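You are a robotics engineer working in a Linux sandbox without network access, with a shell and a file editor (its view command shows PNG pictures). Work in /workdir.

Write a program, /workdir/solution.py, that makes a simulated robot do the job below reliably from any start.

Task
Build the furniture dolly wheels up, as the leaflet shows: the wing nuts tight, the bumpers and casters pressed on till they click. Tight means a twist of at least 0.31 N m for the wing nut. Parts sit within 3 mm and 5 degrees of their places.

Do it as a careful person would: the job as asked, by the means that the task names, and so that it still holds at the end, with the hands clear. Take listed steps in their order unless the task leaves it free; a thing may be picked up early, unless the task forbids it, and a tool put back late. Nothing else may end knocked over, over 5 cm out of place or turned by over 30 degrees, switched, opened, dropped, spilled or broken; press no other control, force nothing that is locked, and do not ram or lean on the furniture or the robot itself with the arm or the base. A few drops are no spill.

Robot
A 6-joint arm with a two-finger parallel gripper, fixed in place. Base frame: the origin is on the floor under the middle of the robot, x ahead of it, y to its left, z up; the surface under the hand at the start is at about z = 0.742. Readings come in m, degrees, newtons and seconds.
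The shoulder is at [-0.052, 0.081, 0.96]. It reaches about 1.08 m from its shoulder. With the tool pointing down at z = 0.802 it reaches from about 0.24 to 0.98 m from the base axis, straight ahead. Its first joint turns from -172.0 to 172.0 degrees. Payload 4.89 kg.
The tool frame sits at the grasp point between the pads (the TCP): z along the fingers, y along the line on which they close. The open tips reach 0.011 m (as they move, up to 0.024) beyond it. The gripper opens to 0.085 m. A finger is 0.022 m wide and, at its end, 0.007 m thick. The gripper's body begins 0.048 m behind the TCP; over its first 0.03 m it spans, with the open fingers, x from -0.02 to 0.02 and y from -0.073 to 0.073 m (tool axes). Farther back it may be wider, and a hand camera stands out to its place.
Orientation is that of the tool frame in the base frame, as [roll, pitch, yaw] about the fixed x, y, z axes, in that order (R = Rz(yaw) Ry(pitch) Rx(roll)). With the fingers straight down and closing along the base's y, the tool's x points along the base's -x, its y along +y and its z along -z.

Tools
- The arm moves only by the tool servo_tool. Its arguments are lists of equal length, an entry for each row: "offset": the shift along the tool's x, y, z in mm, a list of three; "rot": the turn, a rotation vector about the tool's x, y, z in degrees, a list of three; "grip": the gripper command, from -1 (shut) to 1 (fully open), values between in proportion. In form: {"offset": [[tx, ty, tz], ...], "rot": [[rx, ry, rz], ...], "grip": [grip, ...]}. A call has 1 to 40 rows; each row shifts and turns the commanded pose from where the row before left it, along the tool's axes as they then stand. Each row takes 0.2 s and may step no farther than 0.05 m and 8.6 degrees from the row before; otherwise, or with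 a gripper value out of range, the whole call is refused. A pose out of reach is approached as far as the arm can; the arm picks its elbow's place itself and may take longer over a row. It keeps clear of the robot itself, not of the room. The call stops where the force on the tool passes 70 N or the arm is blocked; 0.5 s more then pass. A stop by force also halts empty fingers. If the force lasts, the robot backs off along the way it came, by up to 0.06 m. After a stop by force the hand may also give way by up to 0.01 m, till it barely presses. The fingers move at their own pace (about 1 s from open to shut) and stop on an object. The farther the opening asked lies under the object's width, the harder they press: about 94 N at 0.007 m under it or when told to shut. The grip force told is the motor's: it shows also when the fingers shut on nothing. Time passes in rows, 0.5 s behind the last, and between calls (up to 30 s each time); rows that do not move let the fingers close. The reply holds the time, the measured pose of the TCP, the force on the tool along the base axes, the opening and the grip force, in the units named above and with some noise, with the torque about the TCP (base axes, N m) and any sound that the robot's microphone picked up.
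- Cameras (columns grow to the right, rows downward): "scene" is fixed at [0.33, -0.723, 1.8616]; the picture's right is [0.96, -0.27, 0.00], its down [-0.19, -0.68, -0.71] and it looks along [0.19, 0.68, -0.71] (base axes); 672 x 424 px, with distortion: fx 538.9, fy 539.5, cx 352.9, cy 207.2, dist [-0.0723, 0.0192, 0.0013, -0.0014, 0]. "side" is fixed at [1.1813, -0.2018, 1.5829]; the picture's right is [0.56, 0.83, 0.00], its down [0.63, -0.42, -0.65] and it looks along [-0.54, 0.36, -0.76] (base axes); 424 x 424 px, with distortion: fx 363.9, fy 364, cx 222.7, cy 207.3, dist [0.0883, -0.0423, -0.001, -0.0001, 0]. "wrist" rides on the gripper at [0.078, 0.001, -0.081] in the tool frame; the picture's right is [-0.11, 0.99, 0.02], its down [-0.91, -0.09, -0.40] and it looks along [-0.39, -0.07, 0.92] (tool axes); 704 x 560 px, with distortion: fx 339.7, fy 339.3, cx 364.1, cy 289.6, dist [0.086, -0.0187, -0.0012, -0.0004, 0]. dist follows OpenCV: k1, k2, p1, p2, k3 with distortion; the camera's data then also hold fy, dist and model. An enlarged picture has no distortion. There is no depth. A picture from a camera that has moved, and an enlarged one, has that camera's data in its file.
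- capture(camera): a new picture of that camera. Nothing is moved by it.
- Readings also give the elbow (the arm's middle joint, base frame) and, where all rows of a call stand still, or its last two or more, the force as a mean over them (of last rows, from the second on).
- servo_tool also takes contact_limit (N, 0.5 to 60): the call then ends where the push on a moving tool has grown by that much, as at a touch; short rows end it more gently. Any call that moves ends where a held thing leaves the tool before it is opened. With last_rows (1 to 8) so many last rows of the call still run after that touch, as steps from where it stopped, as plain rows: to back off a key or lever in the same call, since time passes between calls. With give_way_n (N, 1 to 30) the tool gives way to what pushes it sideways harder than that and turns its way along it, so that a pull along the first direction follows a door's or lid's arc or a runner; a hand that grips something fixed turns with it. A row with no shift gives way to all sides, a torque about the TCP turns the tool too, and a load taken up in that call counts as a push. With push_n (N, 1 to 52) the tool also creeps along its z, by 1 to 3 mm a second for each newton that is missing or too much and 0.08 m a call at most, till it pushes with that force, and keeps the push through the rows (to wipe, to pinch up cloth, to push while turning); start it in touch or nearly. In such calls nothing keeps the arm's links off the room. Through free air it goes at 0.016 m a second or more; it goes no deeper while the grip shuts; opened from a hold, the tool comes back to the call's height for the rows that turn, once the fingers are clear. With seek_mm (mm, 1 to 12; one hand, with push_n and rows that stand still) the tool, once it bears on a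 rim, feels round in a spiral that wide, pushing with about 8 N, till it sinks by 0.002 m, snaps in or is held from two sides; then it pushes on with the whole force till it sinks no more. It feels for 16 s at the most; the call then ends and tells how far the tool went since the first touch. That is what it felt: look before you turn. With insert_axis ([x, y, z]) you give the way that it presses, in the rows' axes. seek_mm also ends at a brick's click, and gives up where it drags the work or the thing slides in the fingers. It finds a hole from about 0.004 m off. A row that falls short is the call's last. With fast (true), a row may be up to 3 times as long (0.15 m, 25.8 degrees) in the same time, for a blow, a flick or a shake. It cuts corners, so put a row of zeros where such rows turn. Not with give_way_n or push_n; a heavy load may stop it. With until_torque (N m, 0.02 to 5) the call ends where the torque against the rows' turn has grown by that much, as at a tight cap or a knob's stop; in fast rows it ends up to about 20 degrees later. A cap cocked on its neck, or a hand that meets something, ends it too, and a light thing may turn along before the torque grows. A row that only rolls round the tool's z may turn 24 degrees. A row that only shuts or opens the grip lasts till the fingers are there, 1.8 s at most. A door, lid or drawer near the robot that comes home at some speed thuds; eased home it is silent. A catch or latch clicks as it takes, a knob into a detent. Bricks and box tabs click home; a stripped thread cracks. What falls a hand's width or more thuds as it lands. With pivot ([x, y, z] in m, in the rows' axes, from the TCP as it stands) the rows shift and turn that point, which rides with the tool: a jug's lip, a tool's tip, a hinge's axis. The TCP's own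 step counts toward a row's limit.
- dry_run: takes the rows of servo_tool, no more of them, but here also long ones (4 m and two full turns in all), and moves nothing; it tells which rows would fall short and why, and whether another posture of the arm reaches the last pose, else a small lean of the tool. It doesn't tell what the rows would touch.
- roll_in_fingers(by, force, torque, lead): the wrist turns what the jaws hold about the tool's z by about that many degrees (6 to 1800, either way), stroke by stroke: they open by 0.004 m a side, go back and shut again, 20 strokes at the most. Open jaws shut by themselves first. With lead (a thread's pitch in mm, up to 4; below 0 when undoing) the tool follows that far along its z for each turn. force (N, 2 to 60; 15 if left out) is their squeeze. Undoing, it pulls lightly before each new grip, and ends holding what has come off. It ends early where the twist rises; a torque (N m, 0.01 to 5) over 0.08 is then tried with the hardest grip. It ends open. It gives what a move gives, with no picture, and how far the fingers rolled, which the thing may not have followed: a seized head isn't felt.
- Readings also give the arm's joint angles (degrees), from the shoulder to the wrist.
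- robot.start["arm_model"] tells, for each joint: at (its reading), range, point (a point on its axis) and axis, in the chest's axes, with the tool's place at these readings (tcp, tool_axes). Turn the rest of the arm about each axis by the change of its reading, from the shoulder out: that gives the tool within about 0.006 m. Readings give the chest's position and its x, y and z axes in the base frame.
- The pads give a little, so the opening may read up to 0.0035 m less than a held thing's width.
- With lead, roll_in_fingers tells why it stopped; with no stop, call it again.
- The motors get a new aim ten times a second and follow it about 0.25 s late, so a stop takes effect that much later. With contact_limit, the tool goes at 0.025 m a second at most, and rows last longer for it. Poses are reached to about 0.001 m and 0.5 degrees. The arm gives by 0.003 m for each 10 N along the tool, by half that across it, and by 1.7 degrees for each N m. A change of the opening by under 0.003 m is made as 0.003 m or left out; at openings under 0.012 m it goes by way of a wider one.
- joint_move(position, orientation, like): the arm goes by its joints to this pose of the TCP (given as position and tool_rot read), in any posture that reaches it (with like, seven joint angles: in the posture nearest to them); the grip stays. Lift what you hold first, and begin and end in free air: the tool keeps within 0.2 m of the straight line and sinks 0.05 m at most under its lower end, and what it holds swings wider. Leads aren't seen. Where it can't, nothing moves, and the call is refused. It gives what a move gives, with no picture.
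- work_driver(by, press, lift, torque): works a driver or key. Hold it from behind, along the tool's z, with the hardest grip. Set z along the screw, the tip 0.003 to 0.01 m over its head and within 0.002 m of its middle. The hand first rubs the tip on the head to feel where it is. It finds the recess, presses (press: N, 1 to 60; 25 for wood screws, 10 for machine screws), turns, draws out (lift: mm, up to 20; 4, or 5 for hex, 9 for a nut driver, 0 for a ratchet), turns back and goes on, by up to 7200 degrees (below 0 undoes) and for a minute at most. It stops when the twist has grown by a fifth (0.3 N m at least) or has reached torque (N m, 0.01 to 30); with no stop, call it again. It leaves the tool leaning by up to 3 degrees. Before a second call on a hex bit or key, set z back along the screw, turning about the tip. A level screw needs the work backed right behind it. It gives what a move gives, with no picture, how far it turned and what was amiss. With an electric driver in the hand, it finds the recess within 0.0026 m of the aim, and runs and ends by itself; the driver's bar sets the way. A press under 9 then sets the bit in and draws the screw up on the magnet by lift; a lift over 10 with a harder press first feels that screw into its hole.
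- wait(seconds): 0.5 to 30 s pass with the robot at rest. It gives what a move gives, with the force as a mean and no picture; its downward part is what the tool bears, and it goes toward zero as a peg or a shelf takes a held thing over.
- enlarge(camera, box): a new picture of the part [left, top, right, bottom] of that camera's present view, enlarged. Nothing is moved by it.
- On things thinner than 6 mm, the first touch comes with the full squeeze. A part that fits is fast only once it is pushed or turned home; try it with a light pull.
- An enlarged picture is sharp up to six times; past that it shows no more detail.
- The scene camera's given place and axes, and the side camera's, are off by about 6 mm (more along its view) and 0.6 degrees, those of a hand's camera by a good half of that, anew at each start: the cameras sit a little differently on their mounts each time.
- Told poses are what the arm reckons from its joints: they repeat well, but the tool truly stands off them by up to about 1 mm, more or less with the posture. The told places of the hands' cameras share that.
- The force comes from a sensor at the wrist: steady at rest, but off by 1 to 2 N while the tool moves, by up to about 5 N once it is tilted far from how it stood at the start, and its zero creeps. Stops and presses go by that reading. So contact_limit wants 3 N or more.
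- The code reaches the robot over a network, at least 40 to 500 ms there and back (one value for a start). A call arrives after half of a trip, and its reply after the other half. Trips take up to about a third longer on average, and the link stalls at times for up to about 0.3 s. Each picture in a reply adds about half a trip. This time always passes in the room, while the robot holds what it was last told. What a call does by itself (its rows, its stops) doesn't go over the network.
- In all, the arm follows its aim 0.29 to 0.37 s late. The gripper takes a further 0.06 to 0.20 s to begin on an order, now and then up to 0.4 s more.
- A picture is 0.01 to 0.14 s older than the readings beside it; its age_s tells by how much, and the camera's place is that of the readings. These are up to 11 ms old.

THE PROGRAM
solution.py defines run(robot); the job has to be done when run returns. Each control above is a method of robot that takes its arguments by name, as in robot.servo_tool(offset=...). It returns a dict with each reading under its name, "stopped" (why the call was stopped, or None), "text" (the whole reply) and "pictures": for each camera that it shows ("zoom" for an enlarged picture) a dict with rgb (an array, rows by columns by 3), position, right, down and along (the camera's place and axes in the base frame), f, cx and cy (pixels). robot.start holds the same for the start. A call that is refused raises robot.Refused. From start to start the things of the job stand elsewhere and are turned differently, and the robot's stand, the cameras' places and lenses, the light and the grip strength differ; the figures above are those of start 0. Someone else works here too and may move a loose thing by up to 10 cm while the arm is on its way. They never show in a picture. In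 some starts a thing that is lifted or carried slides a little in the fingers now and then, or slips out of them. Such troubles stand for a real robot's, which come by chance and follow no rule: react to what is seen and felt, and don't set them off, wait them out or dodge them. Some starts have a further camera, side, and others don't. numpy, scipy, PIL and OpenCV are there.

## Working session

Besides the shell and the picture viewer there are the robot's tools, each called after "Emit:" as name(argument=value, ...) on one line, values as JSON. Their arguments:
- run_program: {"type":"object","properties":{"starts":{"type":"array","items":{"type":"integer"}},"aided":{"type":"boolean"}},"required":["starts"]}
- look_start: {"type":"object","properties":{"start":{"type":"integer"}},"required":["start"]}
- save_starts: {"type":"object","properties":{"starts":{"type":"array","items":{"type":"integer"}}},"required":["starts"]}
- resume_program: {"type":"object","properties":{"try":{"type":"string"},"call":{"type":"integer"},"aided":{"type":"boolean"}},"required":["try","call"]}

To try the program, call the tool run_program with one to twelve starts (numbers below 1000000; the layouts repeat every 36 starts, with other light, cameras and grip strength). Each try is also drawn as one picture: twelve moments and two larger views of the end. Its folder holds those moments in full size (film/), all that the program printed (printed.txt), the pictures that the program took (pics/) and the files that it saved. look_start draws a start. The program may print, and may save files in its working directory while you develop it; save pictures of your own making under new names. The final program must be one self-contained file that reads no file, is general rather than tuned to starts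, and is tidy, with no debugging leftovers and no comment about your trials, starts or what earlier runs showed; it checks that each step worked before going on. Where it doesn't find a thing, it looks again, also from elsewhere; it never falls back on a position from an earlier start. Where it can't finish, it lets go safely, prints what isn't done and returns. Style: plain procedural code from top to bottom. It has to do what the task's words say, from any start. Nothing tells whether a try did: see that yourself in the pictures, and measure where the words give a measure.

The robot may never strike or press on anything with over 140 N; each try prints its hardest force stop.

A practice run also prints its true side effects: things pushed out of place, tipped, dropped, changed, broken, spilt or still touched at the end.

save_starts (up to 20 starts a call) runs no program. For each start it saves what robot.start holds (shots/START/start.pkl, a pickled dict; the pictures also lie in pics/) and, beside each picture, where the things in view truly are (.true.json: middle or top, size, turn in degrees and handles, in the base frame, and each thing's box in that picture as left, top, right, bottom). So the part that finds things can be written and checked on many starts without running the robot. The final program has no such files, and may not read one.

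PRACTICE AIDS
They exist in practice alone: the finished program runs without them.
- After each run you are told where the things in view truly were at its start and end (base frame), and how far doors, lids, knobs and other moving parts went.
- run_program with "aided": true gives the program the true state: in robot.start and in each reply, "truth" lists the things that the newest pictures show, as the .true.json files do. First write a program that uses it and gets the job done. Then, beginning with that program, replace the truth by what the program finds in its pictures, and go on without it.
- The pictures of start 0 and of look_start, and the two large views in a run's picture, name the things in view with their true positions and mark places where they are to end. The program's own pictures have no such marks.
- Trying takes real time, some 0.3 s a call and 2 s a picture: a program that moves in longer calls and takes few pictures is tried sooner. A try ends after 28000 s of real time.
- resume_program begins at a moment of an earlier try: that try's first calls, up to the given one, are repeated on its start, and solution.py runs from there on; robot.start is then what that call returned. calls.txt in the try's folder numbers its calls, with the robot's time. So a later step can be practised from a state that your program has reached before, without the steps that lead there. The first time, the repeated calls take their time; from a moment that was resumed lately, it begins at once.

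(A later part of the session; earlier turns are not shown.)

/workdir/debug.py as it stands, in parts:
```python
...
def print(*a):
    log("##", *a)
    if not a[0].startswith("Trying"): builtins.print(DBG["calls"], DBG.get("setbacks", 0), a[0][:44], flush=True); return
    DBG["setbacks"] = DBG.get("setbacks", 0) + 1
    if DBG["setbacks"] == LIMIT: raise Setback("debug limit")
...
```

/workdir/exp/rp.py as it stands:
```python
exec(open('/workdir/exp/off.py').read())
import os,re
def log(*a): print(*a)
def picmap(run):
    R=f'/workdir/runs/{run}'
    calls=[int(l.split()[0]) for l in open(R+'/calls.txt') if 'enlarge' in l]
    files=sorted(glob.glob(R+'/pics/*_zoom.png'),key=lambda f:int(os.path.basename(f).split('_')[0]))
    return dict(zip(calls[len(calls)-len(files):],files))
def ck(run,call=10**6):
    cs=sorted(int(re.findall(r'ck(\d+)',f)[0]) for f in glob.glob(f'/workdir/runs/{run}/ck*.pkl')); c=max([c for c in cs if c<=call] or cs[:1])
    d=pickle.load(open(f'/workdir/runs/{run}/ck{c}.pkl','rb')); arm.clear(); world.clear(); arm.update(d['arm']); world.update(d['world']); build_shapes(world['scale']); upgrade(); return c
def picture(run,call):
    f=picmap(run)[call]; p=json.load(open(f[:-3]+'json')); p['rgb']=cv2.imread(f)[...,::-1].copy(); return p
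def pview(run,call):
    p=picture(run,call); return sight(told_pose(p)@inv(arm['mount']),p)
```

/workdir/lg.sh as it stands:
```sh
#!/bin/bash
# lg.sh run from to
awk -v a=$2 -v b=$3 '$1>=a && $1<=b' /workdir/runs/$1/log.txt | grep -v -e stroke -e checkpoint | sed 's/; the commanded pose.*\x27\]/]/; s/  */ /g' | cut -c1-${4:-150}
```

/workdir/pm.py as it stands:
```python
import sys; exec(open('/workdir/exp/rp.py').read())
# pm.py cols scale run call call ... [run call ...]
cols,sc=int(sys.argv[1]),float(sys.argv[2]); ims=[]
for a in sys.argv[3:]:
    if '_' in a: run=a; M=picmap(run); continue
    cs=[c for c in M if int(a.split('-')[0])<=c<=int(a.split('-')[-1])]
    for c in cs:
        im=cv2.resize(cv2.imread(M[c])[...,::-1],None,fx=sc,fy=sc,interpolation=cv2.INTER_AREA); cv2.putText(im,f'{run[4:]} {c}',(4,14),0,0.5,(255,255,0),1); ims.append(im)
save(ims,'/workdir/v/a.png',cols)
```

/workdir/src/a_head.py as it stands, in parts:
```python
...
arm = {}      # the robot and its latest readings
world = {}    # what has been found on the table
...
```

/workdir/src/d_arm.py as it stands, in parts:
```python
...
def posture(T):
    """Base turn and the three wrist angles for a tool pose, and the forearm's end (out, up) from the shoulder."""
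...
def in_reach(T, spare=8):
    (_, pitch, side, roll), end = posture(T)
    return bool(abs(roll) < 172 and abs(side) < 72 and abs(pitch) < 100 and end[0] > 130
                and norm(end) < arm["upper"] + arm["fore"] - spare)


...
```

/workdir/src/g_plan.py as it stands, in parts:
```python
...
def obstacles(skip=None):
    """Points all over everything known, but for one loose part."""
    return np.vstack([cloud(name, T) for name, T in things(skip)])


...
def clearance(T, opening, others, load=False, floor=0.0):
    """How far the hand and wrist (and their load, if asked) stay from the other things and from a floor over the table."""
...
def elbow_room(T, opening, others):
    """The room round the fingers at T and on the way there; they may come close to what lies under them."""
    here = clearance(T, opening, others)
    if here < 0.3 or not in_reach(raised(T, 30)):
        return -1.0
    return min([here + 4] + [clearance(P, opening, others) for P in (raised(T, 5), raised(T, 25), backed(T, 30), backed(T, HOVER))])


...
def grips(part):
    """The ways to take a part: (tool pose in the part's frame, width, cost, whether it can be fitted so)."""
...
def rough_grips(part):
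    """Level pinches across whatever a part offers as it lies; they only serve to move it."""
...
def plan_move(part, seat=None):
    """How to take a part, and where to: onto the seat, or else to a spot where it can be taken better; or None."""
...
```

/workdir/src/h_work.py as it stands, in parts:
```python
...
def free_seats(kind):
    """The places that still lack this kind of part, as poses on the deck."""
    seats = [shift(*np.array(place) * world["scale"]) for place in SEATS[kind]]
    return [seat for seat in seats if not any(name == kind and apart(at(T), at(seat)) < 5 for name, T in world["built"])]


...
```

```bash
cd /workdir && cat exp/w2.py; ./lg.sh 031_start0 940 1100 170 | head -50
```

```text
def build():
    note(arm["robot"].start); arm.update(aim=arm["T"], opening=40)
    part = [p for p in world["loose"] if lies_flat(p)][0]
    width = 30 * world["scale"]; home = at(part["T"]).copy()
    def GG(tilt, P=None):
        p = at(part["T"]) if P is None else P
        return low_pinch(p, outward(home) + DBG["h"], tilt, width) if tilt else pinch(p, outward(home) + DBG["h"], 0, width, 0)
    for DBG["h"], tilt, down, steps in TRIALS:
        try:
            set_fingers(width + 7)
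            go(backed(GG(0), HOVER))
            T, sc, _ = pin_down("washer", [part["T"]], 40); part["T"] = T
            G = GG(tilt); rec = []
            def snap():
                rec.append("%.1f/%.0f/%.0f" % (arm["gap"] - width, arm["squeeze"], arm["force"][2]))
                if PICS: look(cloud("washer", part["T"]), 7)
            go(raised(G, 40), raised(G, 6))
            feel(raised(G, -5), 4, 1.5)
            base = arm["aim"]
            send([raised(base, -down)] * 3, loaded=True)
            for st in steps: set_fingers(width + st, loaded=True); snap()
            for up in (1, 4) if PICS else ():
                send([raised(base, up)] * 3, loaded=True); snap()
            go(raised(G, 22), rest=4, loaded=True, step=15)
            go(raised(GG(tilt, home), 10), rest=3, loaded=True)
            T = arm["T"] @ inv(G) @ part["T"]
            view = look(cloud("washer", T), 8)
            sc = fit(shapes["washer"], T, [view], (2, 2, 1, 3, 3, 0), 3)[1]
            log("TRIAL", DBG["h"], tilt, down, steps, *rec, "|", arm["gap"] - width, arm["squeeze"], sc)
            go(raised(GG(tilt, home), 1.5), rest=1, loaded=True)
            set_fingers(width + 7, loaded=True)
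            go(raised(GG(tilt, home), 50))
            if sc > 0.7: part["T"] = placed(part["T"], home)
        except Setback as e:
            log("setback", e)
945 1687s inspect caster [197.7 19.1 82. ] 0.28 False [[-0.46, 0.07, 0.89, 652.44], [0.89, 0.01, 0.46, 132.95], [0.02, 1.0, -0.07, 777.69]]
945 1687s lead caster 0.48
951 1722s inspect caster [197. -20.6 88.9] 0.2 False [[-0.99, -0.03, -0.16, 679.07], [0.16, 0.03, -0.99, 167.2], [0.03, -1.0, -0.03, 776.0]]
951 1722s lead caster 0.45
957 1756s inspect caster [113.7 33.8 33. ] 0.25 False [[-0.65, -0.04, 0.76, 652.56], [-0.76, 0.03, -0.65, 252.89], [0.01, -1.0, -0.05, 777.34]]
957 1756s lead caster 0.4
963 1786s inspect caster [17. 34.5 16.8] 0.22 False [[0.87, 0.02, 0.5, 543.2], [0.5, -0.05, -0.87, 318.44], [0.01, 1.0, -0.05, 777.23]]
963 1786s plan caster [257. 7. 25.] 29.03 18.31 0.19 [-5. -0. 0. 46.] [ 8. 0. 0. 63.]
966 1812s confirm caster [-0.3 -0.1 0. ] [-0.3 0.3 -0.1] 0.85
968 1814s confirm caster [ 0. 0.2 -0. ] [ 0. -0. -0.1] 0.89
970 1820s gripped caster 28.8 29.03 93.1 [ 0.4 0.2 -0.1]
971 1820s in hand [0.2 0. 0. ] [ 0.3 -0.2 0.2] [-0. 0. 0.3] [-0.3 -0.2 0. ] 0.89
973 1824s FORCED caster [162.9 64.8 92.2]
973 1824s ## Trying again: forced drop caster.
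977 1831s check deck [ 0. -0.1 0.2] [-0.2 0.3 0. ] 0.83
978 1831s on seat caster [-0.9 -4.2 1.2] [ -0.3 1.4 -52.6] 0.36
978 1831s ## Trying again: the caster is not on its place.
986 1836s lead caster 0.57
992 1862s inspect caster [167.9 76.7 95.3] 0.84 True [[0.27, 0.75, 0.6, 696.79], [-0.67, 0.59, -0.44, 215.98], [-0.69, -0.29, 0.67, 797.94]]
992 1862s found caster [144.2 68.3 56.6] 0.67 0.84
992 1862s lead caster 0.57
998 1897s inspect caster [224.2 -33. 68.5] 0.2 False [[0.77, -0.01, 0.64, 644.45], [-0.64, -0.05, 0.76, 54.25], [0.02, -1.0, -0.05, 758.19]]
998 1897s lead caster 0.53
1004 1930s inspect caster [200.1 20.4 63.8] 0.28 False [[-0.5, 0.06, 0.86, 653.4], [0.87, 0.02, 0.5, 132.21], [0.02, 1.0, -0.06, 777.54]]
1004 1930s lead caster 0.49
1010 1961s inspect caster [196.9 -20.1 89.6] 0.22 False [[-0.98, -0.01, -0.18, 679.53], [0.18, 0.03, -0.98, 165.62], [0.02, -1.0, -0.02, 775.92]]
1010 1961s lead caster 0.42
1016 1996s inspect caster [94.1 32.4 45.2] 0.22 False [[0.18, 0.05, -0.98, 680.45], [0.98, 0.0, 0.18, 192.86], [0.01, -1.0, -0.04, 776.87]]
1016 1996s plan caster [144. 68. 57.] 29.03 20.73 30.6 [ 1. -29. 11. 54.] False
1019 2025s confirm caster [-0.3 0.3 0.3] [ 0.6 0.1 -0.1] 0.87
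1021 2027s confirm caster [ 0.4 -0.1 0. ] [ 0. -0. -0.1] 0.89
1023 2033s gripped caster 29.1 29.03 93.7 [-0.1 -0.6 0.4]
1024 2033s in hand [-0.5 0.1 0.3] [ 0.9 -0.5 -0.8] [ 0.1 -0. 0.4] [-0.7 -0.4 0.1] 0.91
1026 2037s aside [-306.6 217.9 17. ] [-0.2 0.8 0.6] [34.3 44.3 26.1 65.8]
1033 2053s lead caster 0.81
1039 2064s inspect caster [-260.5 221.7 25.5] 0.81 True [[0.67, 0.69, 0.28, 577.13], [-0.2, 0.53, -0.82, 673.95], [-0.71, 0.5, 0.5, 755.17]]
1039 2064s found caster [-302. 226.2 13.8] 0.5 0.81
1039 2064s plan caster [249. 88. 25.] 29.03 24.4 0.18 [ 0. -0. -0. 43.] [ 8. 0. 0. 63.]
1042 2091s confirm caster [2.4 0.7 0. ] [ 0.2 0.2 -1.1] 0.86
1044 2093s confirm caster [-0.2 0.1 0. ] [ 0. -0. -0.1] 0.86
1046 2098s gripped caster 28.8 29.03 94.3 [ 0.6 -0.1 0.2]
1047 2098s in hand [0. 0.1 0.1] [0.3 0.2 0.3] [-0. 0. 0.5] [-0.5 -0.5 -0. ] 0.89
1050 2102s check grip [ 0.2 0.2 -0.1] [-0.3 0.2 -0.3] 0.91 28.8 0
1051 2102s check deck [-0.4 -0.1 0.1] [-0.3 0.1 0. ] 0.94
1052 2102s marks [[0.2, 0.6, 0.0, 0.98]]
1054 2110s slid on [0.2 0.2 1.6] 21.77 0.0 [-0.5 -0.9 4.7]
1056 2113s press 22 [-4.6 0.7 18.9] [ 0.4 -0.3 -0.2] False
1057 2115s press 34 [-4.9 -0.3 31.3] [ 0.4 -0.3 -0.3] False
1058 2117s ! ['heard: snap'] [690.6 219.2 829.7] [-6.1 -2.3 48.4]
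1058 2117s press 46 [-5.9 -1.4 43.5] [ 0.2 -0.3 -1.3] True
```

```bash
cd /workdir && ./lg.sh 031_start0 1058 1800 170 | grep -e plan -e found -e '##' -e FORCED | head -40; echo; ./lg.sh 031_start13 880 1600 170 | grep -e plan -e found -e '##' -e FORCED | head -30; ls runs/031_start0/*.pkl runs/031_start13/*.pkl | xargs -n1 basename | tr '\n' ' '
```

```text
1065 2127s plan caster [ 26. -173. 17.] 51.84 12.07 0.96 [ -1. 3. 2. -63.] [ 52. -90. -53. -10.]
1088 2166s found caster [-132.4 -64.4 46.7] 1.0 1.0
1088 2166s plan caster [-132. -64. 47.] 29.03 27.28 0.05 [30. -0. -0. 16.] [ 1. 0. 0. 57.]
1114 2209s plan caster [-302. 227. 14.] 29.03 4.34 40.2 [ 37. 30. 16. -91.] False
1119 2221s ## Trying again: there is no room for the fingers.
1121 2227s plan caster [-302. 228. 13.] 62.92 21.89 24.65 [ 41. -0. 0. -41.] False
1139 2257s found caster [-357.9 228.3 17.4] -0.06 0.78
1139 2257s plan caster [-358. 228. 17.] 51.84 12.68 0.72 [ 45. 2. 3. -39.] [ 45. -90. -29. 10.]
1162 2296s ## Trying again: the caster is not on its place.
1174 2325s found caster [-213.9 -45.4 20.9] -0.18 0.88
1192 2416s plan caster [-214. -45. 21.] 33.28 14.26 27.06 [31. -4. 20. 77.] False
1212 2474s found caster [-285.3 -46.4 16.3] -0.02 0.92
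1212 2474s plan caster [-285. -46. 16.] 51.84 13.38 1.07 [51. 1. -1. 89.] [ 52. -90. -53. -10.]
1235 2517s found caster [-132.7 -64.3 46.7] 1.0 1.0
1235 2517s plan caster [-133. -64. 47.] 29.03 27.41 0.05 [30. -0. -0. 16.] [30. 0. 0. 86.]
1513 3041s found caster [171.1 50.7 34.9] 0.03 0.93
1513 3041s plan caster [171. 51. 35.] None
1513 3041s plan caster [171. 51. 35.] None
1577 3113s found caster [172.5 62.4 16.7] -0.04 0.57
1667 3199s found caster [170.9 51. 35.1] 0.03 0.96
1667 3199s plan caster [171. 51. 35.] None
1667 3199s plan caster [171. 51. 35.] None
1737 3472s found caster [170.8 50.7 34.9] 0.03 0.93
1737 3472s plan caster [171. 51. 35.] None
1737 3472s plan caster [171. 51. 35.] None
1737 3472s ## No caster is found that the hand can take.
1739 3506s ## Not done: 1 x caster.

889 1589s FORCED caster [-223.2 -137.6 74.2]
889 1589s ## Trying again: forced drop caster.
900 1616s found caster [-143.8 -184. 13.7] 0.44 0.91
900 1616s plan caster [177. -18. 37.] None
900 1616s plan caster [-144. -184. 14.] 52.27 14.01 13.23 [ 24. 3. 5. -42.] False
919 1664s found caster [-293.3 -45.5 16.6] -0.02 0.93
919 1664s plan caster [177. -18. 37.] None
919 1664s plan caster [-293. -45. 17.] 52.27 13.01 3.12 [ 44. -2. -2. 169.] [ 46. -90. -47. -25.]
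952 1725s found caster [-132.9 -62.7 47.1] 1.0 1.0
952 1725s plan caster [178. -17. 37.] None
952 1725s plan caster [-133. -63. 47.] 29.27 27.66 0.07 [25. -0. 0. 22.] [-5. 0. -0. 53.]
976 1762s plan caster [177. -17. 37.] None
976 1762s plan caster [177. -17. 37.] None
976 1762s plan caster [ 69. 165. 17.] 52.27 4.65 5.43 [ 19. -3. -13. 113.] [ 11. -75. 36. 14.]
1027 1852s plan caster [177. -18. 37.] None
1027 1852s plan caster [177. -18. 37.] None
1198 2081s found caster [177. -17.6 36.5] -0.11 0.87
1198 2081s plan caster [177. -18. 37.] None
1198 2081s plan caster [177. -18. 37.] None
1524 2729s ## No caster is found that the hand can take.
1526 2751s ## Not done: 1 x caster.
ck1039.pkl ck1065.pkl ck1088.pkl ck1114.pkl ck1121.pkl ck1139.pkl ck1163.pkl ck1212.pkl ck1235.pkl ck1262.pkl ck137.pkl ck148.pkl ck154.pkl ck1739.pkl ck191.pkl ck226.pkl ck260.pkl ck267.pkl ck304.pkl ck315.pkl ck320.pkl ck346.pkl ck368.pkl ck379.pkl ck384.pkl ck395.pkl ck415.pkl ck420.pkl ck440.pkl ck445.pkl ck456.pkl ck475.pkl ck495.pkl ck500.pkl ck529.pkl ck550.pkl ck571.pkl ck592.pkl ck603.pkl ck608.pkl ck643.pkl ck711.pkl ck770.pkl ck829.pkl ck847.pkl ck909.pkl ck920.pkl ck925.pkl ck974.pkl ck979.pkl ck1027.pkl ck141.pkl ck1526.pkl ck175.pkl ck186.pkl ck191.pkl ck234.pkl ck269.pkl ck302.pkl ck313.pkl ck318.pkl ck348.pkl ck370.pkl ck392.pkl ck413.pkl ck434.pkl ck455.pkl ck466.pkl ck471.pkl ck503.pkl ck514.pkl ck529.pkl ck551.pkl ck578.pkl ck640.pkl ck700.pkl ck762.pkl ck824.pkl ck849.pkl ck860.pkl ck865.pkl ck890.pkl ck919.pkl ck952.pkl ck976.pkl 
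```

```bash
cd /workdir && cat src/f_survey.py
```

```text
# ---------------------------------------------------------------- what stands on the table
# world["loose"] lists the parts that are still to be fitted, each with its kind, pose T and score;
# world["built"] lists (kind, pose on the deck) of those that are in place.

def things(skip=None):
    """(shape name, pose) of everything known, but for one loose part."""
    return ([(name, world[name]) for name in ("deck", "rack", "leaflet") if name in world]
            + [(kind, world["deck"] @ T) for kind, T in world["built"]]
            + [(part["kind"], part["T"]) for part in world["loose"] if part is not skip])


def cloud(name, T):
    return apply(T, shapes[name]["cloud"])


def centre(name, T):
    return apply(T, shapes[name]["middle"])


def screened(view, point, radius, others):
    """The view, knowing that these other things may stand between the camera and what lies round point."""
    ray = unit(at(eye_of(view)) - point)
    near = [(shapes[name]["planes"], T) for name, T in others if name not in ("deck", "rack")
            and norm(np.cross(centre(name, T) - point, ray)) < radius + shapes[name]["radius"]]
    return dict(view, screens=view["screens"] + near)


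def ground(point):
    """The height of what lies under a point: the table, the rack, the deck or a batten on it."""
    s = world["scale"]
    x, y, _ = apply(inv(world["deck"]), point) / s
    height = DECK_TOP if abs(x) < 194 and abs(y) < 129 else 0
    if any(kind == "batten" and abs(x) < 152 and abs(y - T[1, 3] / s) < 22 for kind, T in world["built"]):
        height = BATTEN_TOP
    if "rack" in world:
        x, y, _ = apply(inv(world["rack"]), point) / s
        if -111 < x < 96 and abs(y) < 158:
            height = RACK_BAR if x < -45 else RACK_BOARD
    return world["level"] + height * s


def settle(kind, T, eye):
    """A pose found at the table's level, slid along the line of sight up onto what it lies on."""
    middle = centre(kind, T)
    for height in np.array([BATTEN_TOP, RACK_BAR, DECK_TOP, RACK_BOARD]) * world["scale"]:
        way = (eye - middle) / (eye[2] - middle[2]) * height
        if abs(ground(middle + way) - world["level"] - height) < 1:
            return shift(*way) @ T
    return T


def holders(kind):
    """The poses in which this kind of part may stand ready: on the rack or, a caster, loose in a socket."""
    if kind not in ("washer", "caster"):
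        return []
    x, z = (0, RACK_POST) if kind == "washer" else (RACK_HOLES, RACK_BAR)
    poses = [world["rack"] @ shift(*np.array([x, y, z]) * world["scale"]) for y in RACK_ROW if "rack" in world]
    return poses + [world["deck"] @ seat for seat in free_seats(kind) if kind == "caster" and not free_seats("nut")]


def rest_poses(kind, place, yaws=None):
    """The ways in which a part lies on a level top, with its middle over place."""
    faces = [np.eye(4)]
    if kind == "caster":
        faces = [shift(0, 0, 16.5 * world["scale"]) @ ry(-1) @ rx(side * 93) for side in (1, -1)]
    yaws = yaws or {"batten": range(0, 180, 2), "nut": range(0, 180, 12), "caster": range(0, 360, 10)}.get(kind, [0])
    poses = [rz(yaw) @ face for face in faces for yaw in yaws]
    return [shift(*place) @ shift(*-centre(kind, T)[:2], 0) @ T for T in poses]


def upturned(kind, T):
    return T @ turned(np.eye(4), [180, 0, 0], shapes[kind]["middle"])


def shown(kind, T):
    """The name of the shape that shows: a caster that stands has its stem in a hole."""
    return "caster head" if kind == "caster" and T[2, 2] > 0.98 else kind


def pin_down(name, guesses, within, others=()):
    """Enlarges a thing that has about one of the guessed poses; gives its pose, the score and the view."""
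    shape, lean, middle = shapes[name], 2 * name.startswith("caster"), centre(name, guesses[0])
    view = look(np.vstack([cloud(name, T)[::5] for T in guesses]), within + 3)
    view = screened(view, middle, shape["radius"] + within, others)
    starts = search(shape, guesses, view, within, 2 + lean) or guesses[:1]
    T, score = max((fit(shape, T, [view], (3, 3, 0, lean, lean, 8)) for T in starts), key=lambda result: result[1])
    return T, score * exposure(shape, T, view), view


def missing(kind):
    """How many parts of a kind are not surely accounted for."""
    known = [name for name, _ in world["built"]] + [part["kind"] for part in world["loose"] if part["score"] > SURE]
    return len(SEATS[kind]) - known.count(kind)


def add_part(kind, T, score, askew=False):
    """Lists a part that was seen, unless a better seen thing has its place."""
    def overlaps(name, other):
        if askew:
            return name == kind and norm(centre(name, other) - centre(kind, T)) < 8
        return min(apart(cloud(name, other), centre(kind, T)).min(), apart(cloud(kind, T), centre(name, other)).min()) < 6

    rivals = [part for part in world["loose"] if overlaps(part["kind"], part["T"])]
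    taken = any((name != "batten" or kind == name) and overlaps(name, world["deck"] @ seat) for name, seat in world["built"])
    if score < LIKELY or taken or any(part["score"] >= score for part in rivals):
        return None
    log("found", kind, at(inv(world["deck"]) @ T), T[2, 2], score)  #D
    part = dict(kind=kind, T=T, score=score, askew=askew)
    forget(*rivals)
    world["loose"].append(part)
    return part


def add_built(kind, T):
    world["built"].append((kind, T))
    shapes["dolly"] = joined(shapes["dolly"], shapes[shown(kind, T)], T, {"bumper": 0.3, "batten": 0.5}.get(kind, 0))


def forget(*parts):
    world["loose"] = [part for part in world["loose"] if not any(part is other for other in parts)]


def lose(part):
    """Strikes a part off the list, and notes where to look for it first."""
    forget(part)
    world.update(lost=(part["kind"], centre(part["kind"], part["T"])), empty=[])


def landmarks(kind):
    """The well-known things that may hide a part of this kind, or be taken for one."""
    return ([(part["kind"], part["T"]) for part in world["loose"] if part["score"] > SURE]
            + [(name, T) for name, T in things() if name == "leaflet"]
            + [(name, world["deck"] @ T) for name, T in world["built"] if name != "batten" or kind == "batten"])


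def spot(kind, view, middle, within):
    """Looks for parts of a kind that lie level round middle in the present view."""
    shape, eye, others = shapes[kind], at(eye_of(view)), landmarks(kind)
    view = screened(view, middle, 1.5 * within + shape["radius"], others)
    for T in search(shape, rest_poses(kind, np.r_[middle[:2], world["level"]]), view, within, 3, 25):
        if kind == "batten":
            T = settle(kind, T, eye)
            add_part(kind, *pin_down(kind, [T @ rz(yaw / 2) for yaw in range(-4, 5)], 25)[:2])
        elif fit(shape, T, [view], (3, 3, 0, 0, 0, 8))[1] > LIKELY - 0.12:
            rest = settle(kind, T, eye)
            place = np.r_[centre(kind, rest)[:2], world["level"] + rest[2, 3] - T[2, 3]]
            if not any(apart(place, at(seat)) < 12 for seat in holders(kind)):
                add_part(kind, *pin_down(kind, rest_poses(kind, place), 8, others)[:2])
        if missing(kind) <= 0:
            break


def any_poses(kind, middle, eye):
    """A part turned every way about middle."""
    if kind == "batten":
        poses = [rz(yaw) @ ry(pitch) @ rx(roll)
                 for yaw in range(0, 180, 2) for pitch in (-6, 0, 6) for roll in (0, 20, -20, 45, -45, 90, -90, 180)]
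    else:
        facing = turn(between(UP, eye - middle) * unit(np.cross(UP, eye - middle)))
        spins = [facing @ rz(spin) for spin in range(0, 360, 15)]
        sides = [ry(lean) @ rz(side) for lean in range(0, 61 if kind == "washer" else 181, 15)
                 for side in np.arange(0, {"nut": 180, "caster": 360}.get(kind, 1), 15 / (np.sin(np.radians(lean)) + 0.01))]
        poses = [spin @ side for side in sides for spin in spins]
    return [shift(*middle - centre(kind, T)) @ T for T in poses]


def hunt(kind, view, middle, within, rises):
    """Fits of a part that lies any way round middle, or so much higher: (pose, score), the best first."""
    shape, eye, others, found = shapes[kind], at(eye_of(view)), landmarks(kind), []
    view, size = screened(view, middle, 1.5 * within + shape["radius"], others), min(shape["radius"], 50)
    for rise in rises:
        point = middle + (eye - middle) * rise / (eye[2] - middle[2])
        for T in search(shape, any_poses(kind, point, eye), view, within, 30, cell=size / 20):
            for reach in (size / 8, 2.5, 1.5):
                T, score = fit(shape, T, [view], (8, 8, 30, 15, 15, 15), reach)
                if score < 0.25:
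                    break
            if kind != "washer" or abs(T[:3, 2] @ unit(eye - at(T))) > 0.4:    # edge-on, any line looks like one
                found.append((T, score * exposure(shape, T, view)))
    return sorted(found, key=lambda result: -result[1])


def peer(place, distance, aside=0):
    """Brings the open hand over a place, so that the camera looks down on it."""
    set_fingers(OPEN)
    others = obstacles()
    for tilt, more in itertools.product((0, 12, 25, 38, 50), (0, 50, 100)):
        T = hand(place, outward(place), tilt) @ shift(-45, aside, -distance - more)
        if clearance(T, OPEN, others) > 15:
            return travel(T)


def fit_freely(kind, T, views, reach):
    """Fits a part, any way up, to several views; a pose that is sunk into the table scores nothing."""
    shape = shapes[kind]
    for span in (reach, 2.0):
        T, score = fit(shape, T, views, (8, 8, 8, 10, 10, 10), span)
    return T, score * (cloud(kind, T)[:, 2].min() > world["level"] - 4) * max(exposure(shape, T, view) for view in views)


def polish(kind, T, score, views):
    """Hops from a fit to better ones nearby, as long as there are any."""
    size, before = min(shapes[kind]["radius"], 40), 0
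    hops = [shift(*way * size * axis) for axis in np.eye(3) for way in (0.2, -0.2, 0.5, -0.5)]
    hops += [turned(np.eye(4), angle * axis, shapes[kind]["middle"]) for axis in np.eye(3)
             for angle in (20, -20, 45, -45, 90, -90, 180)]
    while before + 0.01 < score < 0.88:
        before = score
        T, score = max([(T, score)] + [fit_freely(kind, T @ hop, views, size / 5) for hop in hops], key=lambda result: result[1])
    return T, score


def inspect(kind, middle):
    """Looks closely, from two sides, where a part seems to be; lists it, however it lies."""
    shape, views = shapes[kind], []
    distance, depth = 85 + shape["radius"], round(15 + shape["radius"] / 4)
    for side in (-0.45, 0.45):
        peer(middle, distance, side * distance)
        views.append(screened(look(middle, shape["radius"] + 25), middle, shape["radius"] + 20, landmarks(kind)))
    lean = 2 * (kind == "caster")
    level = [fit(shape, T, views, (3, 3, 0, lean, lean, 8)) for view in views
             for T in search(shape, rest_poses(kind, np.r_[middle[:2], ground(middle)]), view, 25)]
    best, score = max(level, key=lambda result: result[1], default=(None, 0))
    askew, free = False, []
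    for view, other in (views, views[::-1]) if score < 0.85 else ():
        for T, _ in hunt(kind, view, middle, 25, (-0.4 * depth, 0.6 * depth))[:8]:
            ray = unit(centre(kind, T) - at(eye_of(view)))
            T = max((shift(*way * ray) @ T for way in range(-depth, depth + 1)), key=lambda P: agreement(shape, P, [other]))
            free.append(fit_freely(kind, T, views, 3))
    free.sort(key=lambda result: -result[1])
    for T, both in (polish(kind, *result, views) for result in free[:1] if result[1] > LIKELY):
        if both > score + 0.06:
            best, score, askew = T, both, True
    log("inspect", kind, at(inv(world["deck"]) @ shift(*middle)), score, askew, best is not None and best[:3].round(2).tolist())  #D
    least = FAIR + {"batten": 0.1, "bumper": -0.1}.get(kind, 0)    # long edges abound; large circles do not
    if score < least or not add_part(kind, best, max(score, SURE + 0.01), askew and shown(kind, best) == kind):
        world["empty"].append((kind, middle))


def follow_up(kind, leads):
    """Inspects the doubtful parts and the likeliest leads (pose, score), till no part of the kind is missing."""
    doubtful, looks = [part for part in world["loose"] if part["kind"] == kind and part["score"] <= SURE], 5
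    forget(*doubtful)
    for T, score in sorted(leads + [(part["T"], part["score"]) for part in doubtful], key=lambda lead: -lead[1]):
        middle = centre(kind, T)
        settled = world["empty"] + [(name, centre(name, other)) for name, other in things()]
        fresh = all(name != kind or apart(middle, place) > 20 for name, place in settled)
        if missing(kind) > 0 and looks and score > 0.4 and fresh and on_bench(middle):
            log("lead", kind, score)  #D
            looks -= 1
            inspect(kind, middle)


def on_bench(point, margin=0):
    """Whether a point lies where the parts of this job are laid out."""
    return (abs(apply(inv(world["bench"]), point)[:2] - [0, 75]) < [700 + margin, 350 + margin]).all()


def heights_round(place):
    """How high over the table the middle of a stray part may be."""
    return (15, 45, 75) if apart(place, at(world["deck"])) < 320 else (18,)


def look_round(kind, place, within=140):
    """Looks from above for a part near a place."""
    middle, before = np.r_[place[:2], world["level"]], missing(kind)
    peer(middle, 220)
    spot_in_holders(kind)
    view = look() if kind == "batten" else look(middle, within + 40)
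    if missing(kind) >= before:
        spot(kind, view, middle, within)
    follow_up(kind, hunt(kind, view, middle, within, heights_round(middle)) if missing(kind) >= max(before, 1) else [])


def spot_in_holders(kind):
    yaws = range(0, 360, 10) if kind == "caster" else [0]
    for seat in holders(kind):
        if in_sight(sight(arm["T"]), cloud(kind, seat)).all():
            add_part(kind, *pin_down(shown(kind, seat), [seat @ rz(yaw) for yaw in yaws], 5)[:2])


def find_rack(view):
    guesses = [shift(*at(view["tool"])[:2], world["level"]) @ rz(yaw) for yaw in range(0, 360, 2)]
    turns = [rz(flip + yaw / 2) for flip in (0, 180) for yaw in range(-4, 5)]
    found = [pin_down("rack", [T @ R for R in turns], 30) for T in search(shapes["rack"], guesses, view, 320, 3)]
    T, score, _ = max(found, key=lambda result: result[1], default=(None, 0, None))
    log("rack", score)  #D
    if score > world["rack score"]:
        world["rack"], world["rack score"] = T, score


def find_leaflet():
    """The leaflet is a bright board that leans back, somewhere behind the deck."""
    views = []
    for x in (-120, 120):
        go(hand(apply(world["deck"], [x, -20, 430]), bearing(world["deck"][:3, 1]), 28), rest=2)
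        views.append(look())
    places = apply(world["deck"], np.mgrid[-300:301:7, 130:420:5, 0:1].reshape(3, -1).T)
    brightness = [np.log(smoothed(view, 1.2)[..., 0]) for view in views]
    results = []
    for yaw, lean in itertools.product(range(-30, 31, 2), (25, 29, 33)):
        T, contrast, rims = placed(world["deck"], np.zeros(3)) @ rz(yaw), 0, []
        for grow in (-5, 7):
            corners = np.array([(x * (207 + grow), 0, 148 + z * (148 + grow)) for x, z in CORNERS])
            rims.append(apply(T @ rx(-lean), np.linspace(corners, np.roll(corners, -1, 0), 9)[1:-1].reshape(-1, 3)))
        for view, picture in zip(views, brightness):
            inside, outside = (cv2.remap(picture, pixels(view, places[:, None] + rim).astype(np.float32), None,
                                         cv2.INTER_LINEAR, borderMode=cv2.BORDER_REPLICATE) for rim in rims)
            contrast += np.clip(inside - outside, -0.25, 0.25).mean(1) / len(views)
        results.append((contrast.max(), placed(T, places[contrast.argmax()])))
    contrast, T = max(results, key=lambda result: result[0])
    log("leaflet", contrast, at(inv(world["deck"]) @ T), bearing((inv(world["deck"]) @ T)[:3, 0]))  #D
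    if contrast > 0.05:
        world["leaflet"] = T


def survey(places, kinds, thorough=False):
    """Scans the table, patch by patch, from places high over the bench. A thorough scan is for parts that lie askew."""
    stations = [drawn_in(hand(place, outward(place)), 0) for place in apply(world["bench"], places)]
    stations = [T for T in stations if clearance(T, OPEN, obstacles()) > 25]
    square, leads = 100 * np.c_[np.array(CORNERS + ((0, 0),)), np.zeros(5)], {kind: [] for kind in kinds}

    def best_for(middle):
        return max(stations, key=lambda T: (in_sight(sight(T), middle + square).sum(), -apart(middle, at(T))))

    patches = [(middle, best_for(middle)) for middle in at(world["deck"]) + np.mgrid[-900:901:150, -900:901:150, 0:1].reshape(3, -1).T
               if 300 < apart(middle, arm["base"]) < 1200 and on_bench(middle, 60)]
    world["rack score"] = min(world["rack score"], FAIR)
    for station in stations:
        if all(missing(kind) <= 0 for kind in kinds):
            break
        set_fingers(OPEN)
        travel(station)
        view = look()
        if missing("washer") + missing("caster") > 0:
            find_rack(view)
            spot_in_holders("caster")
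            spot_in_holders("washer")
        areas = [(at(station), 300, ["batten"])]
        areas += [(middle, 95, ["caster", "nut", "washer", "bumper"]) for middle, best in patches if best is station]
        for middle, within, sought in areas:
            wanted, middle = [kind for kind in sought if kind in kinds and missing(kind) > 0], np.r_[middle[:2], world["level"]]
            patch = look(middle, within + 40) if wanted and within < 100 else view
            for kind in wanted:
                if thorough:
                    leads[kind] += hunt(kind, patch, middle, within, heights_round(middle))[:6]
                else:
                    spot(kind, patch, middle, within)
        for kind in kinds if thorough else ():
            follow_up(kind, [lead for lead in leads[kind] if lead[1] > FAIR])
    for kind in kinds:
        follow_up(kind, leads[kind])
```

```bash
cd /workdir && cat exp/off.py | head -40; ./lg.sh 031_start0 1660 1740 250 | grep -e 'inspect' | grep True; ./lg.sh 031_start13 860 1600 250 | grep -e 'inspect' | grep True; python3 pm.py 3 0.6 031_start0 1736 1737 031_start13 1197 1198
```

```text
import pickle,glob,json,sys,time
for f in sorted(glob.glob('/workdir/src/[a-z]_*.py')): exec(compile(open(f).read(),f,'exec'))
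np.set_printoptions(precision=2,suppress=True,linewidth=170)
sys.path.insert(0,'/workdir')
DATA={int(p.split('start')[1].split('/')[0]):p for p in sorted(glob.glob('/workdir/runs/01[2-4]_start*/data.pkl'))}
cur={}
def load(n):
    d=pickle.load(open(DATA[n],'rb')); arm.clear(); arm.update(d['arm']); world.clear(); world.update(d['world']); build_shapes(world['scale'])
    for V in d['V']: V['big']['rgb']=cv2.imdecode(V['big']['jpg'],1)
    cur.update(d=d,V=d['V'][1],n=n); return d
def truth(n):
    th={}
    for f in glob.glob(f'/workdir/shots/{n}/pics/*.true.json'):
        for t in json.load(open(f))['things']: th[tuple(t['centre'])]=t
    return list(th.values())
class Fake:
    def enlarge(s,camera,box):
        V=cur['V']; B=V['big']; L=arm['lens']; k=704/(box[2]-box[0]); H=round((box[3]-box[1])*k)
        f=L['f']*k; cx=(L['cx']-box[0])*k; cy=(L['cy']-box[1])*k; q=f/B['f']
        src=B['rgb'] if q>0.7 else cv2.GaussianBlur(B['rgb'],(0,0),0.45/q)
        rgb=V['wide']['rgb'] if k<1.01 else cv2.warpAffine(src,np.array([[q,0,cx-.5-q*B['centre'][0]],[0,q,cy-.5-q*B['centre'][1]]]),(704,H))
        T=V['wide']['told']
        return dict(pictures=dict(zoom=dict(rgb=rgb,f=f,cx=cx,cy=cy,position=at(T)/1000,right=T[:3,0],down=T[:3,1],along=T[:3,2])))
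def goto(k):
    cur['V']=cur['d']['V'][k]; arm['T']=arm['aim']=cur['V']['T']; arm['robot']=Fake()
def draw(img,view,shape,T,col=(255,255,0)):
    p,_,_=outline(shape,T,at(eye_of(view)))
    for u,v in pixels(view,p): cv2.circle(img,(int(u*8+.5),int(v*8+.5)),4,col,-1,cv2.LINE_AA,3)
def save(imgs,out,cols):
    h=max(i.shape[0] for i in imgs); w=max(i.shape[1] for i in imgs); M=np.zeros((h*((len(imgs)+cols-1)//cols),w*cols,3),np.uint8)
    for k,i in enumerate(imgs): M[k//cols*h:k//cols*h+i.shape[0],k%cols*w:k%cols*w+i.shape[1]]=i
    cv2.imwrite(out,M[...,::-1])

def upgrade():
    for k, v in {"tried": [], "rack score": 0.7, "bench": world["deck"]}.items(): world.setdefault(k, v)
    for p in world["loose"]: p.setdefault("askew", False)
    if "lost" in world and not isinstance(world["lost"], tuple): world["lost"] = next(k for k in SEATS if free_seats(k)), world["lost"]
    world.setdefault("tight", False)
    world.setdefault("empty", [])
    built, world["built"] = world["built"], []
1667 3199s inspect caster [206.4 89.3 15.2] 0.96 True [[-0.11, 0.02, 0.99, 697.81], [-0.98, -0.16, -0.1, 183.63], [0.15, -0.99, 0.03, 776.43]]
1737 3472s inspect caster [207. 74. 38.6] 0.93 True [[-0.11, 0.02, 0.99, 697.51], [-0.98, -0.15, -0.1, 183.59], [0.15, -0.99, 0.03, 776.28]]
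879 1541s inspect caster [133.3 -20.8 39.2] 0.87 True [[-0.06, 0.77, -0.64, 639.89], [0.08, 0.64, 0.76, 83.27], [0.99, -0.01, -0.1, 781.62]]
900 1616s inspect caster [-158.7 -148.7 35.1] 0.91 True [[-0.67, -0.18, 0.72, 327.22], [0.71, -0.46, 0.54, 264.21], [0.23, 0.87, 0.44, 758.65]]
1198 2081s inspect caster [134.5 -22.4 43.6] 0.87 True [[-0.06, 0.77, -0.64, 639.86], [0.09, 0.64, 0.76, 83.39], [0.99, -0.01, -0.11, 781.5]]
1500 2617s inspect caster [-105. 268.7 90. ] 0.6 True [[-0.24, -0.93, -0.26, 759.25], [0.81, -0.04, -0.59, 504.74], [0.54, -0.36, 0.76, 783.74]]
1512 2678s inspect caster [107.2 250.2 42.3] 0.56 True [[-0.45, -0.89, -0.04, 824.15], [0.86, -0.42, -0.3, 319.71], [0.25, -0.16, 0.95, 774.4]]
1518 2701s inspect caster [ 56.3 248.9 69.8] 0.63 True [[0.11, 0.88, -0.47, 833.82], [-0.66, 0.41, 0.63, 295.55], [0.75, 0.24, 0.62, 785.92]]
```

View /workdir/v/a.png

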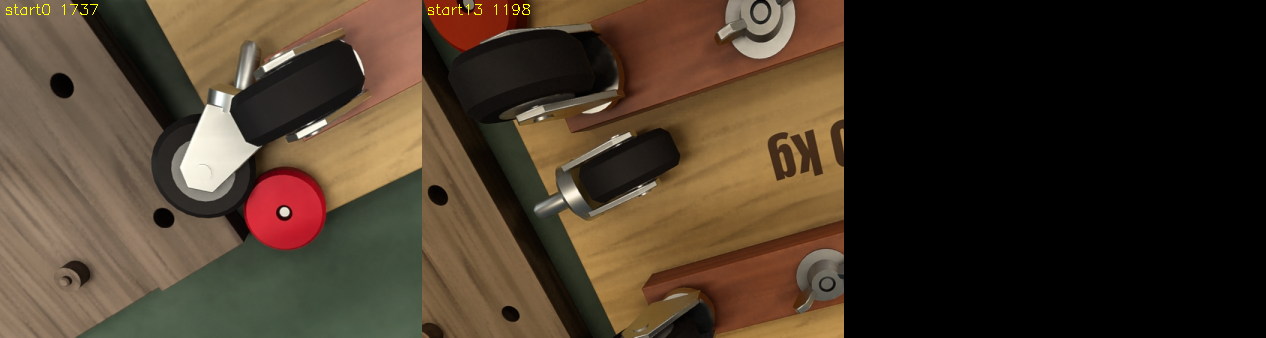

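```bash
cd /workdir && cat > exp/t13.py <<'EOF'
exec(open('/workdir/exp/rp.py').read())
def orth(rows):
    T=np.eye(4); T[:3]=rows; T[:3,:3]=Rotation.from_matrix(T[:3,:3]).as_matrix(); return T
CASES=[('031_start0',[[-0.11, 0.02, 0.99, 697.81], [-0.98, -0.16, -0.1, 183.63], [0.15, -0.99, 0.03, 776.43]]),
('031_start13',[[-0.06, 0.77, -0.64, 639.86], [0.09, 0.64, 0.76, 83.39], [0.99, -0.01, -0.11, 781.5]])]
for run,rows in CASES:
    ck(run); arm['gap']=85; arm['held']=None
    part=dict(kind='caster',T=orth(rows),score=.9,askew=True); world['loose']=[part]
    print(run,world['scale'],(inv(world['deck'])@part['T'])[:3])
    others=obstacles(part); res=[]
    for (grip,width,cost,fits),spare in itertools.product(grips(part)+rough_grips(part),(14,7)):
        T=part['T']@grip
        if T[2,2]<-0.55 and in_reach(T,12): res.append((round(elbow_room(T,width+spare,others),1),round(clearance(T,width+spare,others),1),round(width),spare,posture(T)[0].round().tolist()))
    for r in sorted(res)[::-1][:6]: print(r)
    t=time.time(); plan=plan_move(part,free_seats('caster')[0]); print(plan and (plan['width'],plan['room'],plan['cost'],posture(part['T']@plan['grip'])[0].round()),time.time()-t)
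EOF
python3 exp/t13.py
```

```text
031_start0 1.0367329261734772 [[  0.75   0.14   0.64 170.89]
 [ -0.64  -0.07   0.76  50.98]
 [  0.15  -0.99   0.03  35.06]]
(-1.0, np.float64(0.0), 66, 14, [5.0, -35.0, -5.0, -7.0])
(-1.0, np.float64(0.0), 66, 14, [5.0, -35.0, -5.0, -7.0])
(-1.0, np.float64(0.0), 66, 14, [5.0, -35.0, -5.0, -7.0])
(-1.0, np.float64(0.0), 66, 14, [5.0, -50.0, -6.0, -5.0])
(-1.0, np.float64(0.0), 66, 14, [5.0, -50.0, -6.0, -5.0])
(-1.0, np.float64(0.0), 66, 14, [4.0, -20.0, -3.0, 171.0])
None 2.3507282733917236
031_start13 1.0453186392774536 [[ -0.11  -0.13  -0.99 177.04]
 [ -0.     0.99  -0.13 -17.63]
 [  0.99  -0.01  -0.11  36.55]]
(-1.0, np.float64(0.0), 29, 14, [17.0, 30.0, -50.0, -127.0])
(-1.0, np.float64(0.0), 29, 14, [9.0, 17.0, -27.0, 55.0])
(-1.0, np.float64(0.0), 29, 7, [17.0, 30.0, -50.0, -127.0])
(-1.0, np.float64(0.0), 29, 7, [9.0, 17.0, -27.0, 55.0])
(-1.0, np.float64(-7.7), 29, 14, [17.0, 30.0, -50.0, 53.0])
(-1.0, np.float64(-7.7), 29, 7, [17.0, 30.0, -50.0, 53.0])
None 0.04325413703918457
```

```bash
cd /workdir && for r in 028 029 030 032; do echo == $r; grep -h TRIAL runs/${r}_start8/log.txt | cut -c1-110 | sed 's/TRIAL //' | awk '{$2=""; print}' | head -60; done; ./lg.sh 031_start7 470 620 150 | grep -v -e lead -e inspect | head -30
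```

```text
== 028
== 029
571  42 4 (0, -4.5) -4.18 0.1 12.31 | -4.18 0.1 0.21
586  42 4 (1, -3.2) -2.98 0.0 12.27 | -2.98 0.0 0.47
601  42 4 (2, -2.2) -1.78 10.0 12.01 | -1.78 9.6 1.0
616  42 10 (0, -4.5) -1.78 12.0 4.81 | -3.58 0.0 0.11
631  42 10 (1, -3.2) -2.38 14.3 5.25 | -2.38 14.1 0.99
646  42 1.5 (1, -3.2) -2.38 9.5 6.31 | -2.38 9.3 1.0
661  20 4 (1, -3.2) -2.38 5.2 11.38 | -2.38 4.0 0.98
676  20 4 (2, -2.2) -2.38 2.2 11.36 | -2.38 2.5 0.99
691  8 4 (1, -3.2) -2.68 0.1 11.94 | -2.68 0.0 0.16
706  8 4 (2, -2.2) -2.68 4.0 11.59 | -2.68 3.3 1.0
721  0 3 (2, -2.2) -2.38 3.6 9.18 | -2.38 2.7 1.0
736  -45 4 (1, -3.2) -2.38 0.8 9.34 | -2.38 0.5 1.0
751  42 4 (0, -4.5) -2.38 22.9 12.88 | -2.38 22.9 1.0
766  42 4 (1, -3.2) -2.38 10.6 12.33 | -2.38 10.8 1.0
781  42 4 (2, -2.2) -2.38 6.0 12.0 | -2.38 5.7 1.0
796  42 10 (0, -4.5) -2.38 18.5 24.11 | -2.38 17.4 1.0
811  42 10 (1, -3.2) -2.38 3.1 22.99 | -2.68 0.3 0.1
826  42 1.5 (1, -3.2) -2.38 8.0 6.41 | -2.38 7.4 1.0
841  20 4 (1, -3.2) -2.38 1.9 10.55 | -2.38 1.7 1.0
856  20 4 (2, -2.2) -2.38 1.5 11.96 | -2.38 0.4 1.0
871  8 4 (1, -3.2) -2.68 8.3 11.66 | -2.68 7.5 1.0
886  8 4 (2, -2.2) -2.68 2.3 11.05 | -2.68 2.3 1.0
901  0 3 (2, -2.2) -2.38 1.5 9.14 | -2.38 0.6 1.0
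916  -45 4 (1, -3.2) -2.38 10.6 -2.4 | -2.38 10.9 1.0
931  42 4 (0, -4.5) -1.78 19.7 11.63 | -5.98 0.0 0.23
946  42 4 (1, -3.2) -3.88 0.2 11.46 | -3.88 0.1 0.39
961  42 4 (2, -2.2) -1.78 3.8 11.67 | -2.98 0.0 0.49
976  42 10 (0, -4.5) -4.78 5.5 22.8 | -5.98 0.1 0.66
991  42 10 (1, -3.2) -2.68 6.7 22.59 | -4.18 0.0 0.35
1006  42 1.5 (1, -3.2) -4.18 1.6 7.18 | -4.18 0.0 0.44
1021  20 4 (1, -3.2) -2.68 5.8 10.65 | -4.18 0.0 0.16
1036  20 4 (2, -2.2) -2.38 4.5 10.86 | -2.98 0.1 0.2
1051  8 4 (1, -3.2) -4.18 0.0 11.72 | -4.18 0.1 0.2
1066  8 4 (2, -2.2) -1.78 5.9 10.44 | -2.98 0.0 0.22
1081  0 3 (2, -2.2) -2.98 0.7 10.61 | -2.98 0.0 0.14
1096  -45 4 (1, -3.2) -2.98 0.1 -2.4 | -2.98 0.1 0.02
1111  42 4 (0, -4.5) -3.58 10.4 11.42 | -5.98 0.0 0.57
1126  42 4 (1, -3.2) -2.38 1.5 10.76 | -2.68 0.0 0.09
1141  42 4 (2, -2.2) -1.48 5.2 10.15 | -2.68 0.1 0.09
1156  42 10 (0, -4.5) -4.78 5.7 21.52 | -5.98 0.1 0.12
1171  42 10 (1, -3.2) -2.38 5.7 20.93 | -3.58 0.0 0.13
1186  42 1.5 (1, -3.2) -2.38 1.1 5.36 | -2.68 0.0 0.11
1201  20 4 (1, -3.2) -2.68 7.1 10.0 | -4.18 0.0 0.15
1216  20 4 (2, -2.2) -1.78 5.4 10.19 | -2.98 0.0 0.13
1231  8 4 (1, -3.2) -5.08 0.6 10.0 | -1.78 0.1 0.19
1246  8 4 (2, -2.2) -2.38 4.3 9.71 | -2.98 0.0 0.18
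1261  0 3 (2, -2.2) -2.68 0.6 10.04 | -2.98 0.0 0.18
1276  -45 4 (1, -3.2) -2.98 0.1 -1.58 | -2.98 0.0 0.06
== 030
571  -36 -5.08 0.0 8.12 | -5.08 0.1 0.22
586  -33 -2.38 5.6 10.07 | -3.88 0.1 0.19
601  -30 -5.08 0.7 9.41 | -2.38 0.1 0.33
616  -27 -3.58 0.1 10.35 | -3.58 0.0 0.39
631  -24 -1.78 11.9 9.15 | -4.78 0.0 0.45
646  -21 -1.78 57.3 9.63 | -2.98 0.0 0.31
661  -18 -2.38 9.3 9.94 | -2.38 8.9 0.98
676  -15 -2.38 14.4 8.98 | -2.38 13.3 0.97
691  -12 -2.38 16.8 10.08 | -2.38 16.6 1.0
706  -9 -2.38 10.7 10.2 | -2.38 10.8 1.0
721  -6 -2.38 5.1 10.2 | -2.38 5.0 0.99
736  -3 -2.38 7.9 9.57 | -3.58 0.1 0.09
751  0 -2.38 14.4 10.08 | -2.38 13.9 0.98
766  3 -2.38 8.0 9.65 | -3.58 0.1 0.09
781  6 -2.38 5.3 9.83 | -2.38 5.5 1.0
796  9 -2.38 11.7 10.61 | -2.38 12.0 1.0
811  12 -1.78 11.1 10.32 | -4.78 0.1 0.11
826  15 0.02 0.1 10.12 | -2.38 10.7 1.0
841  18 -1.78 7.5 9.47 | -1.78 7.6 1.0
856  21 -1.78 11.9 8.91 | -2.38 10.9 0.99
871  24 -3.58 0.2 11.01 | -3.58 0.1 0.12
886  27 -2.38 12.5 9.91 | -2.38 10.4 1.0
901  30 -2.38 5.4 8.61 | -2.38 4.7 1.0
916  33 -1.78 3.4 1.32 | -1.78 3.3 1.0
931  36 -1.78 7.3 9.47 | -3.58 0.1 0.09
== 032
575  0 42 4 (0, -4.5) -0.6/1/11 -1.8/19/12 -6.0/0/3 -6.0/0/1 | -5.98 0.0 0.19
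595  0 42 4 (1, -3.2) 0.6/0/10 -1.8/11/10 -4.2/0/2 -4.2/0/1 | -4.18 0.0 0.2
615  0 42 4 (2, -2.2) 0.9/0/10 -1.5/7/9 -3.0/0/2 -3.0/0/1 | -2.98 0.0 0.23
635  10 42 4 (1, -3.2) -1.8/13/12 -1.8/15/12 -1.8/14/2 -1.8/14/1 | -1.78 13.9 1.0
655  20 42 4 (1, -3.2) 0.9/0/8 -3.0/0/8 -3.0/0/2 -3.0/0/1 | -2.98 0.1 0.07
675  -10 42 4 (1, -3.2) -1.2/0/11 -4.8/4/12 -5.1/2/2 -2.7/0/1 | -2.68 0.1 0.09
471 593s confirm washer [-0. -0.2 0. ] [ 0. -0. -0.] 1.0
476 603s gripped washer 22.8 27.72 1.2 [-0.1 0. 1. ]
476 603s ## Trying again: the fingers did not shut on the washer.
484 612s found washer [50.1 17.8 16.6] 1.0 1.0
484 612s plan washer [50. 18. 17.] 27.72 6.31 6.4 [46. 8. -0. 1.] [54. 8. 0. -1.]
487 618s confirm washer [-0. 0.1 0. ] [ 0. -0. 0.] 0.99
489 619s confirm washer [ 0.2 -0.1 0. ] [ 0. -0. 0.] 1.0
494 628s gripped washer 24.8 27.72 1.6 [0.6 0.1 0.1]
495 628s in hand [0.7 0.3 0. ] [ 0. -0. -0.] [-0.2 -0.2 0.3] [ 0.2 -0.1 -0. ] 0.97
496 629s ! ['stopped in row 3: the held thing left the tool] [347.5 493.9 801.9] [-0.3 0. -0.8]
496 629s ## Trying again: the washer slipped out of the fingers.
504 638s found washer [50. 17.9 16.6] 1.0 1.0
504 638s plan washer [50. 18. 17.] 27.72 3.4 7.5 [ 46. -36. 1. 1.] [ 55. -36. -0. -0.]
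507 643s confirm washer [ 0.5 -0.2 0. ] [-0. 0. 0.] 1.0
509 645s confirm washer [-0. 0.2 0. ] [-0. 0. -0.] 1.0
509 645s ## Trying again: there is no room for the fingers.
511 650s plan washer [50. 18. 17.] 27.72 4.8 9.31 [ 44. -19. 5. -167.] [55. 20. -2. 5.]
514 658s confirm washer [-0.8 -0.4 0. ] [0. 0. 0.] 0.95
516 660s confirm washer [-0.3 -0.2 0. ] [ 0. 0. -0.] 0.9
521 668s gripped washer 23.7 27.72 9.9 [0.8 0.7 0.4]
521 668s ## Trying again: the fingers did not shut on the washer.
529 680s found washer [49.8 17.9 16.6] 1.0 1.0
529 680s plan washer [50. 18. 17.] 27.72 1.98 11.8 [ 52. 34. -13. -162.] [ 54. -36. 2. 3.]
532 690s confirm washer [-0.2 0.1 0. ] [ 0. -0. -0.] 1.0
534 691s confirm washer [ 0. -0.1 0. ] [ 0. -0. -0.] 1.0
539 700s gripped washer 24.4 27.72 0.0 [-1.4 -0.1 -0.6]
540 700s in hand [-0.3 0.5 0. ] [-0. -0. -0.] [0.5 0.3 0.4] [-0.2 0.1 0.1] 0.22
542 701s check grip [-0.7 -0.1 2.6] [ 0. -0.6 0. ] 0.25 24.4 0
542 701s ## Trying again: the washer slipped out of the fingers.
550 714s found washer [49.5 22.4 16.6] 1.0 1.0
```

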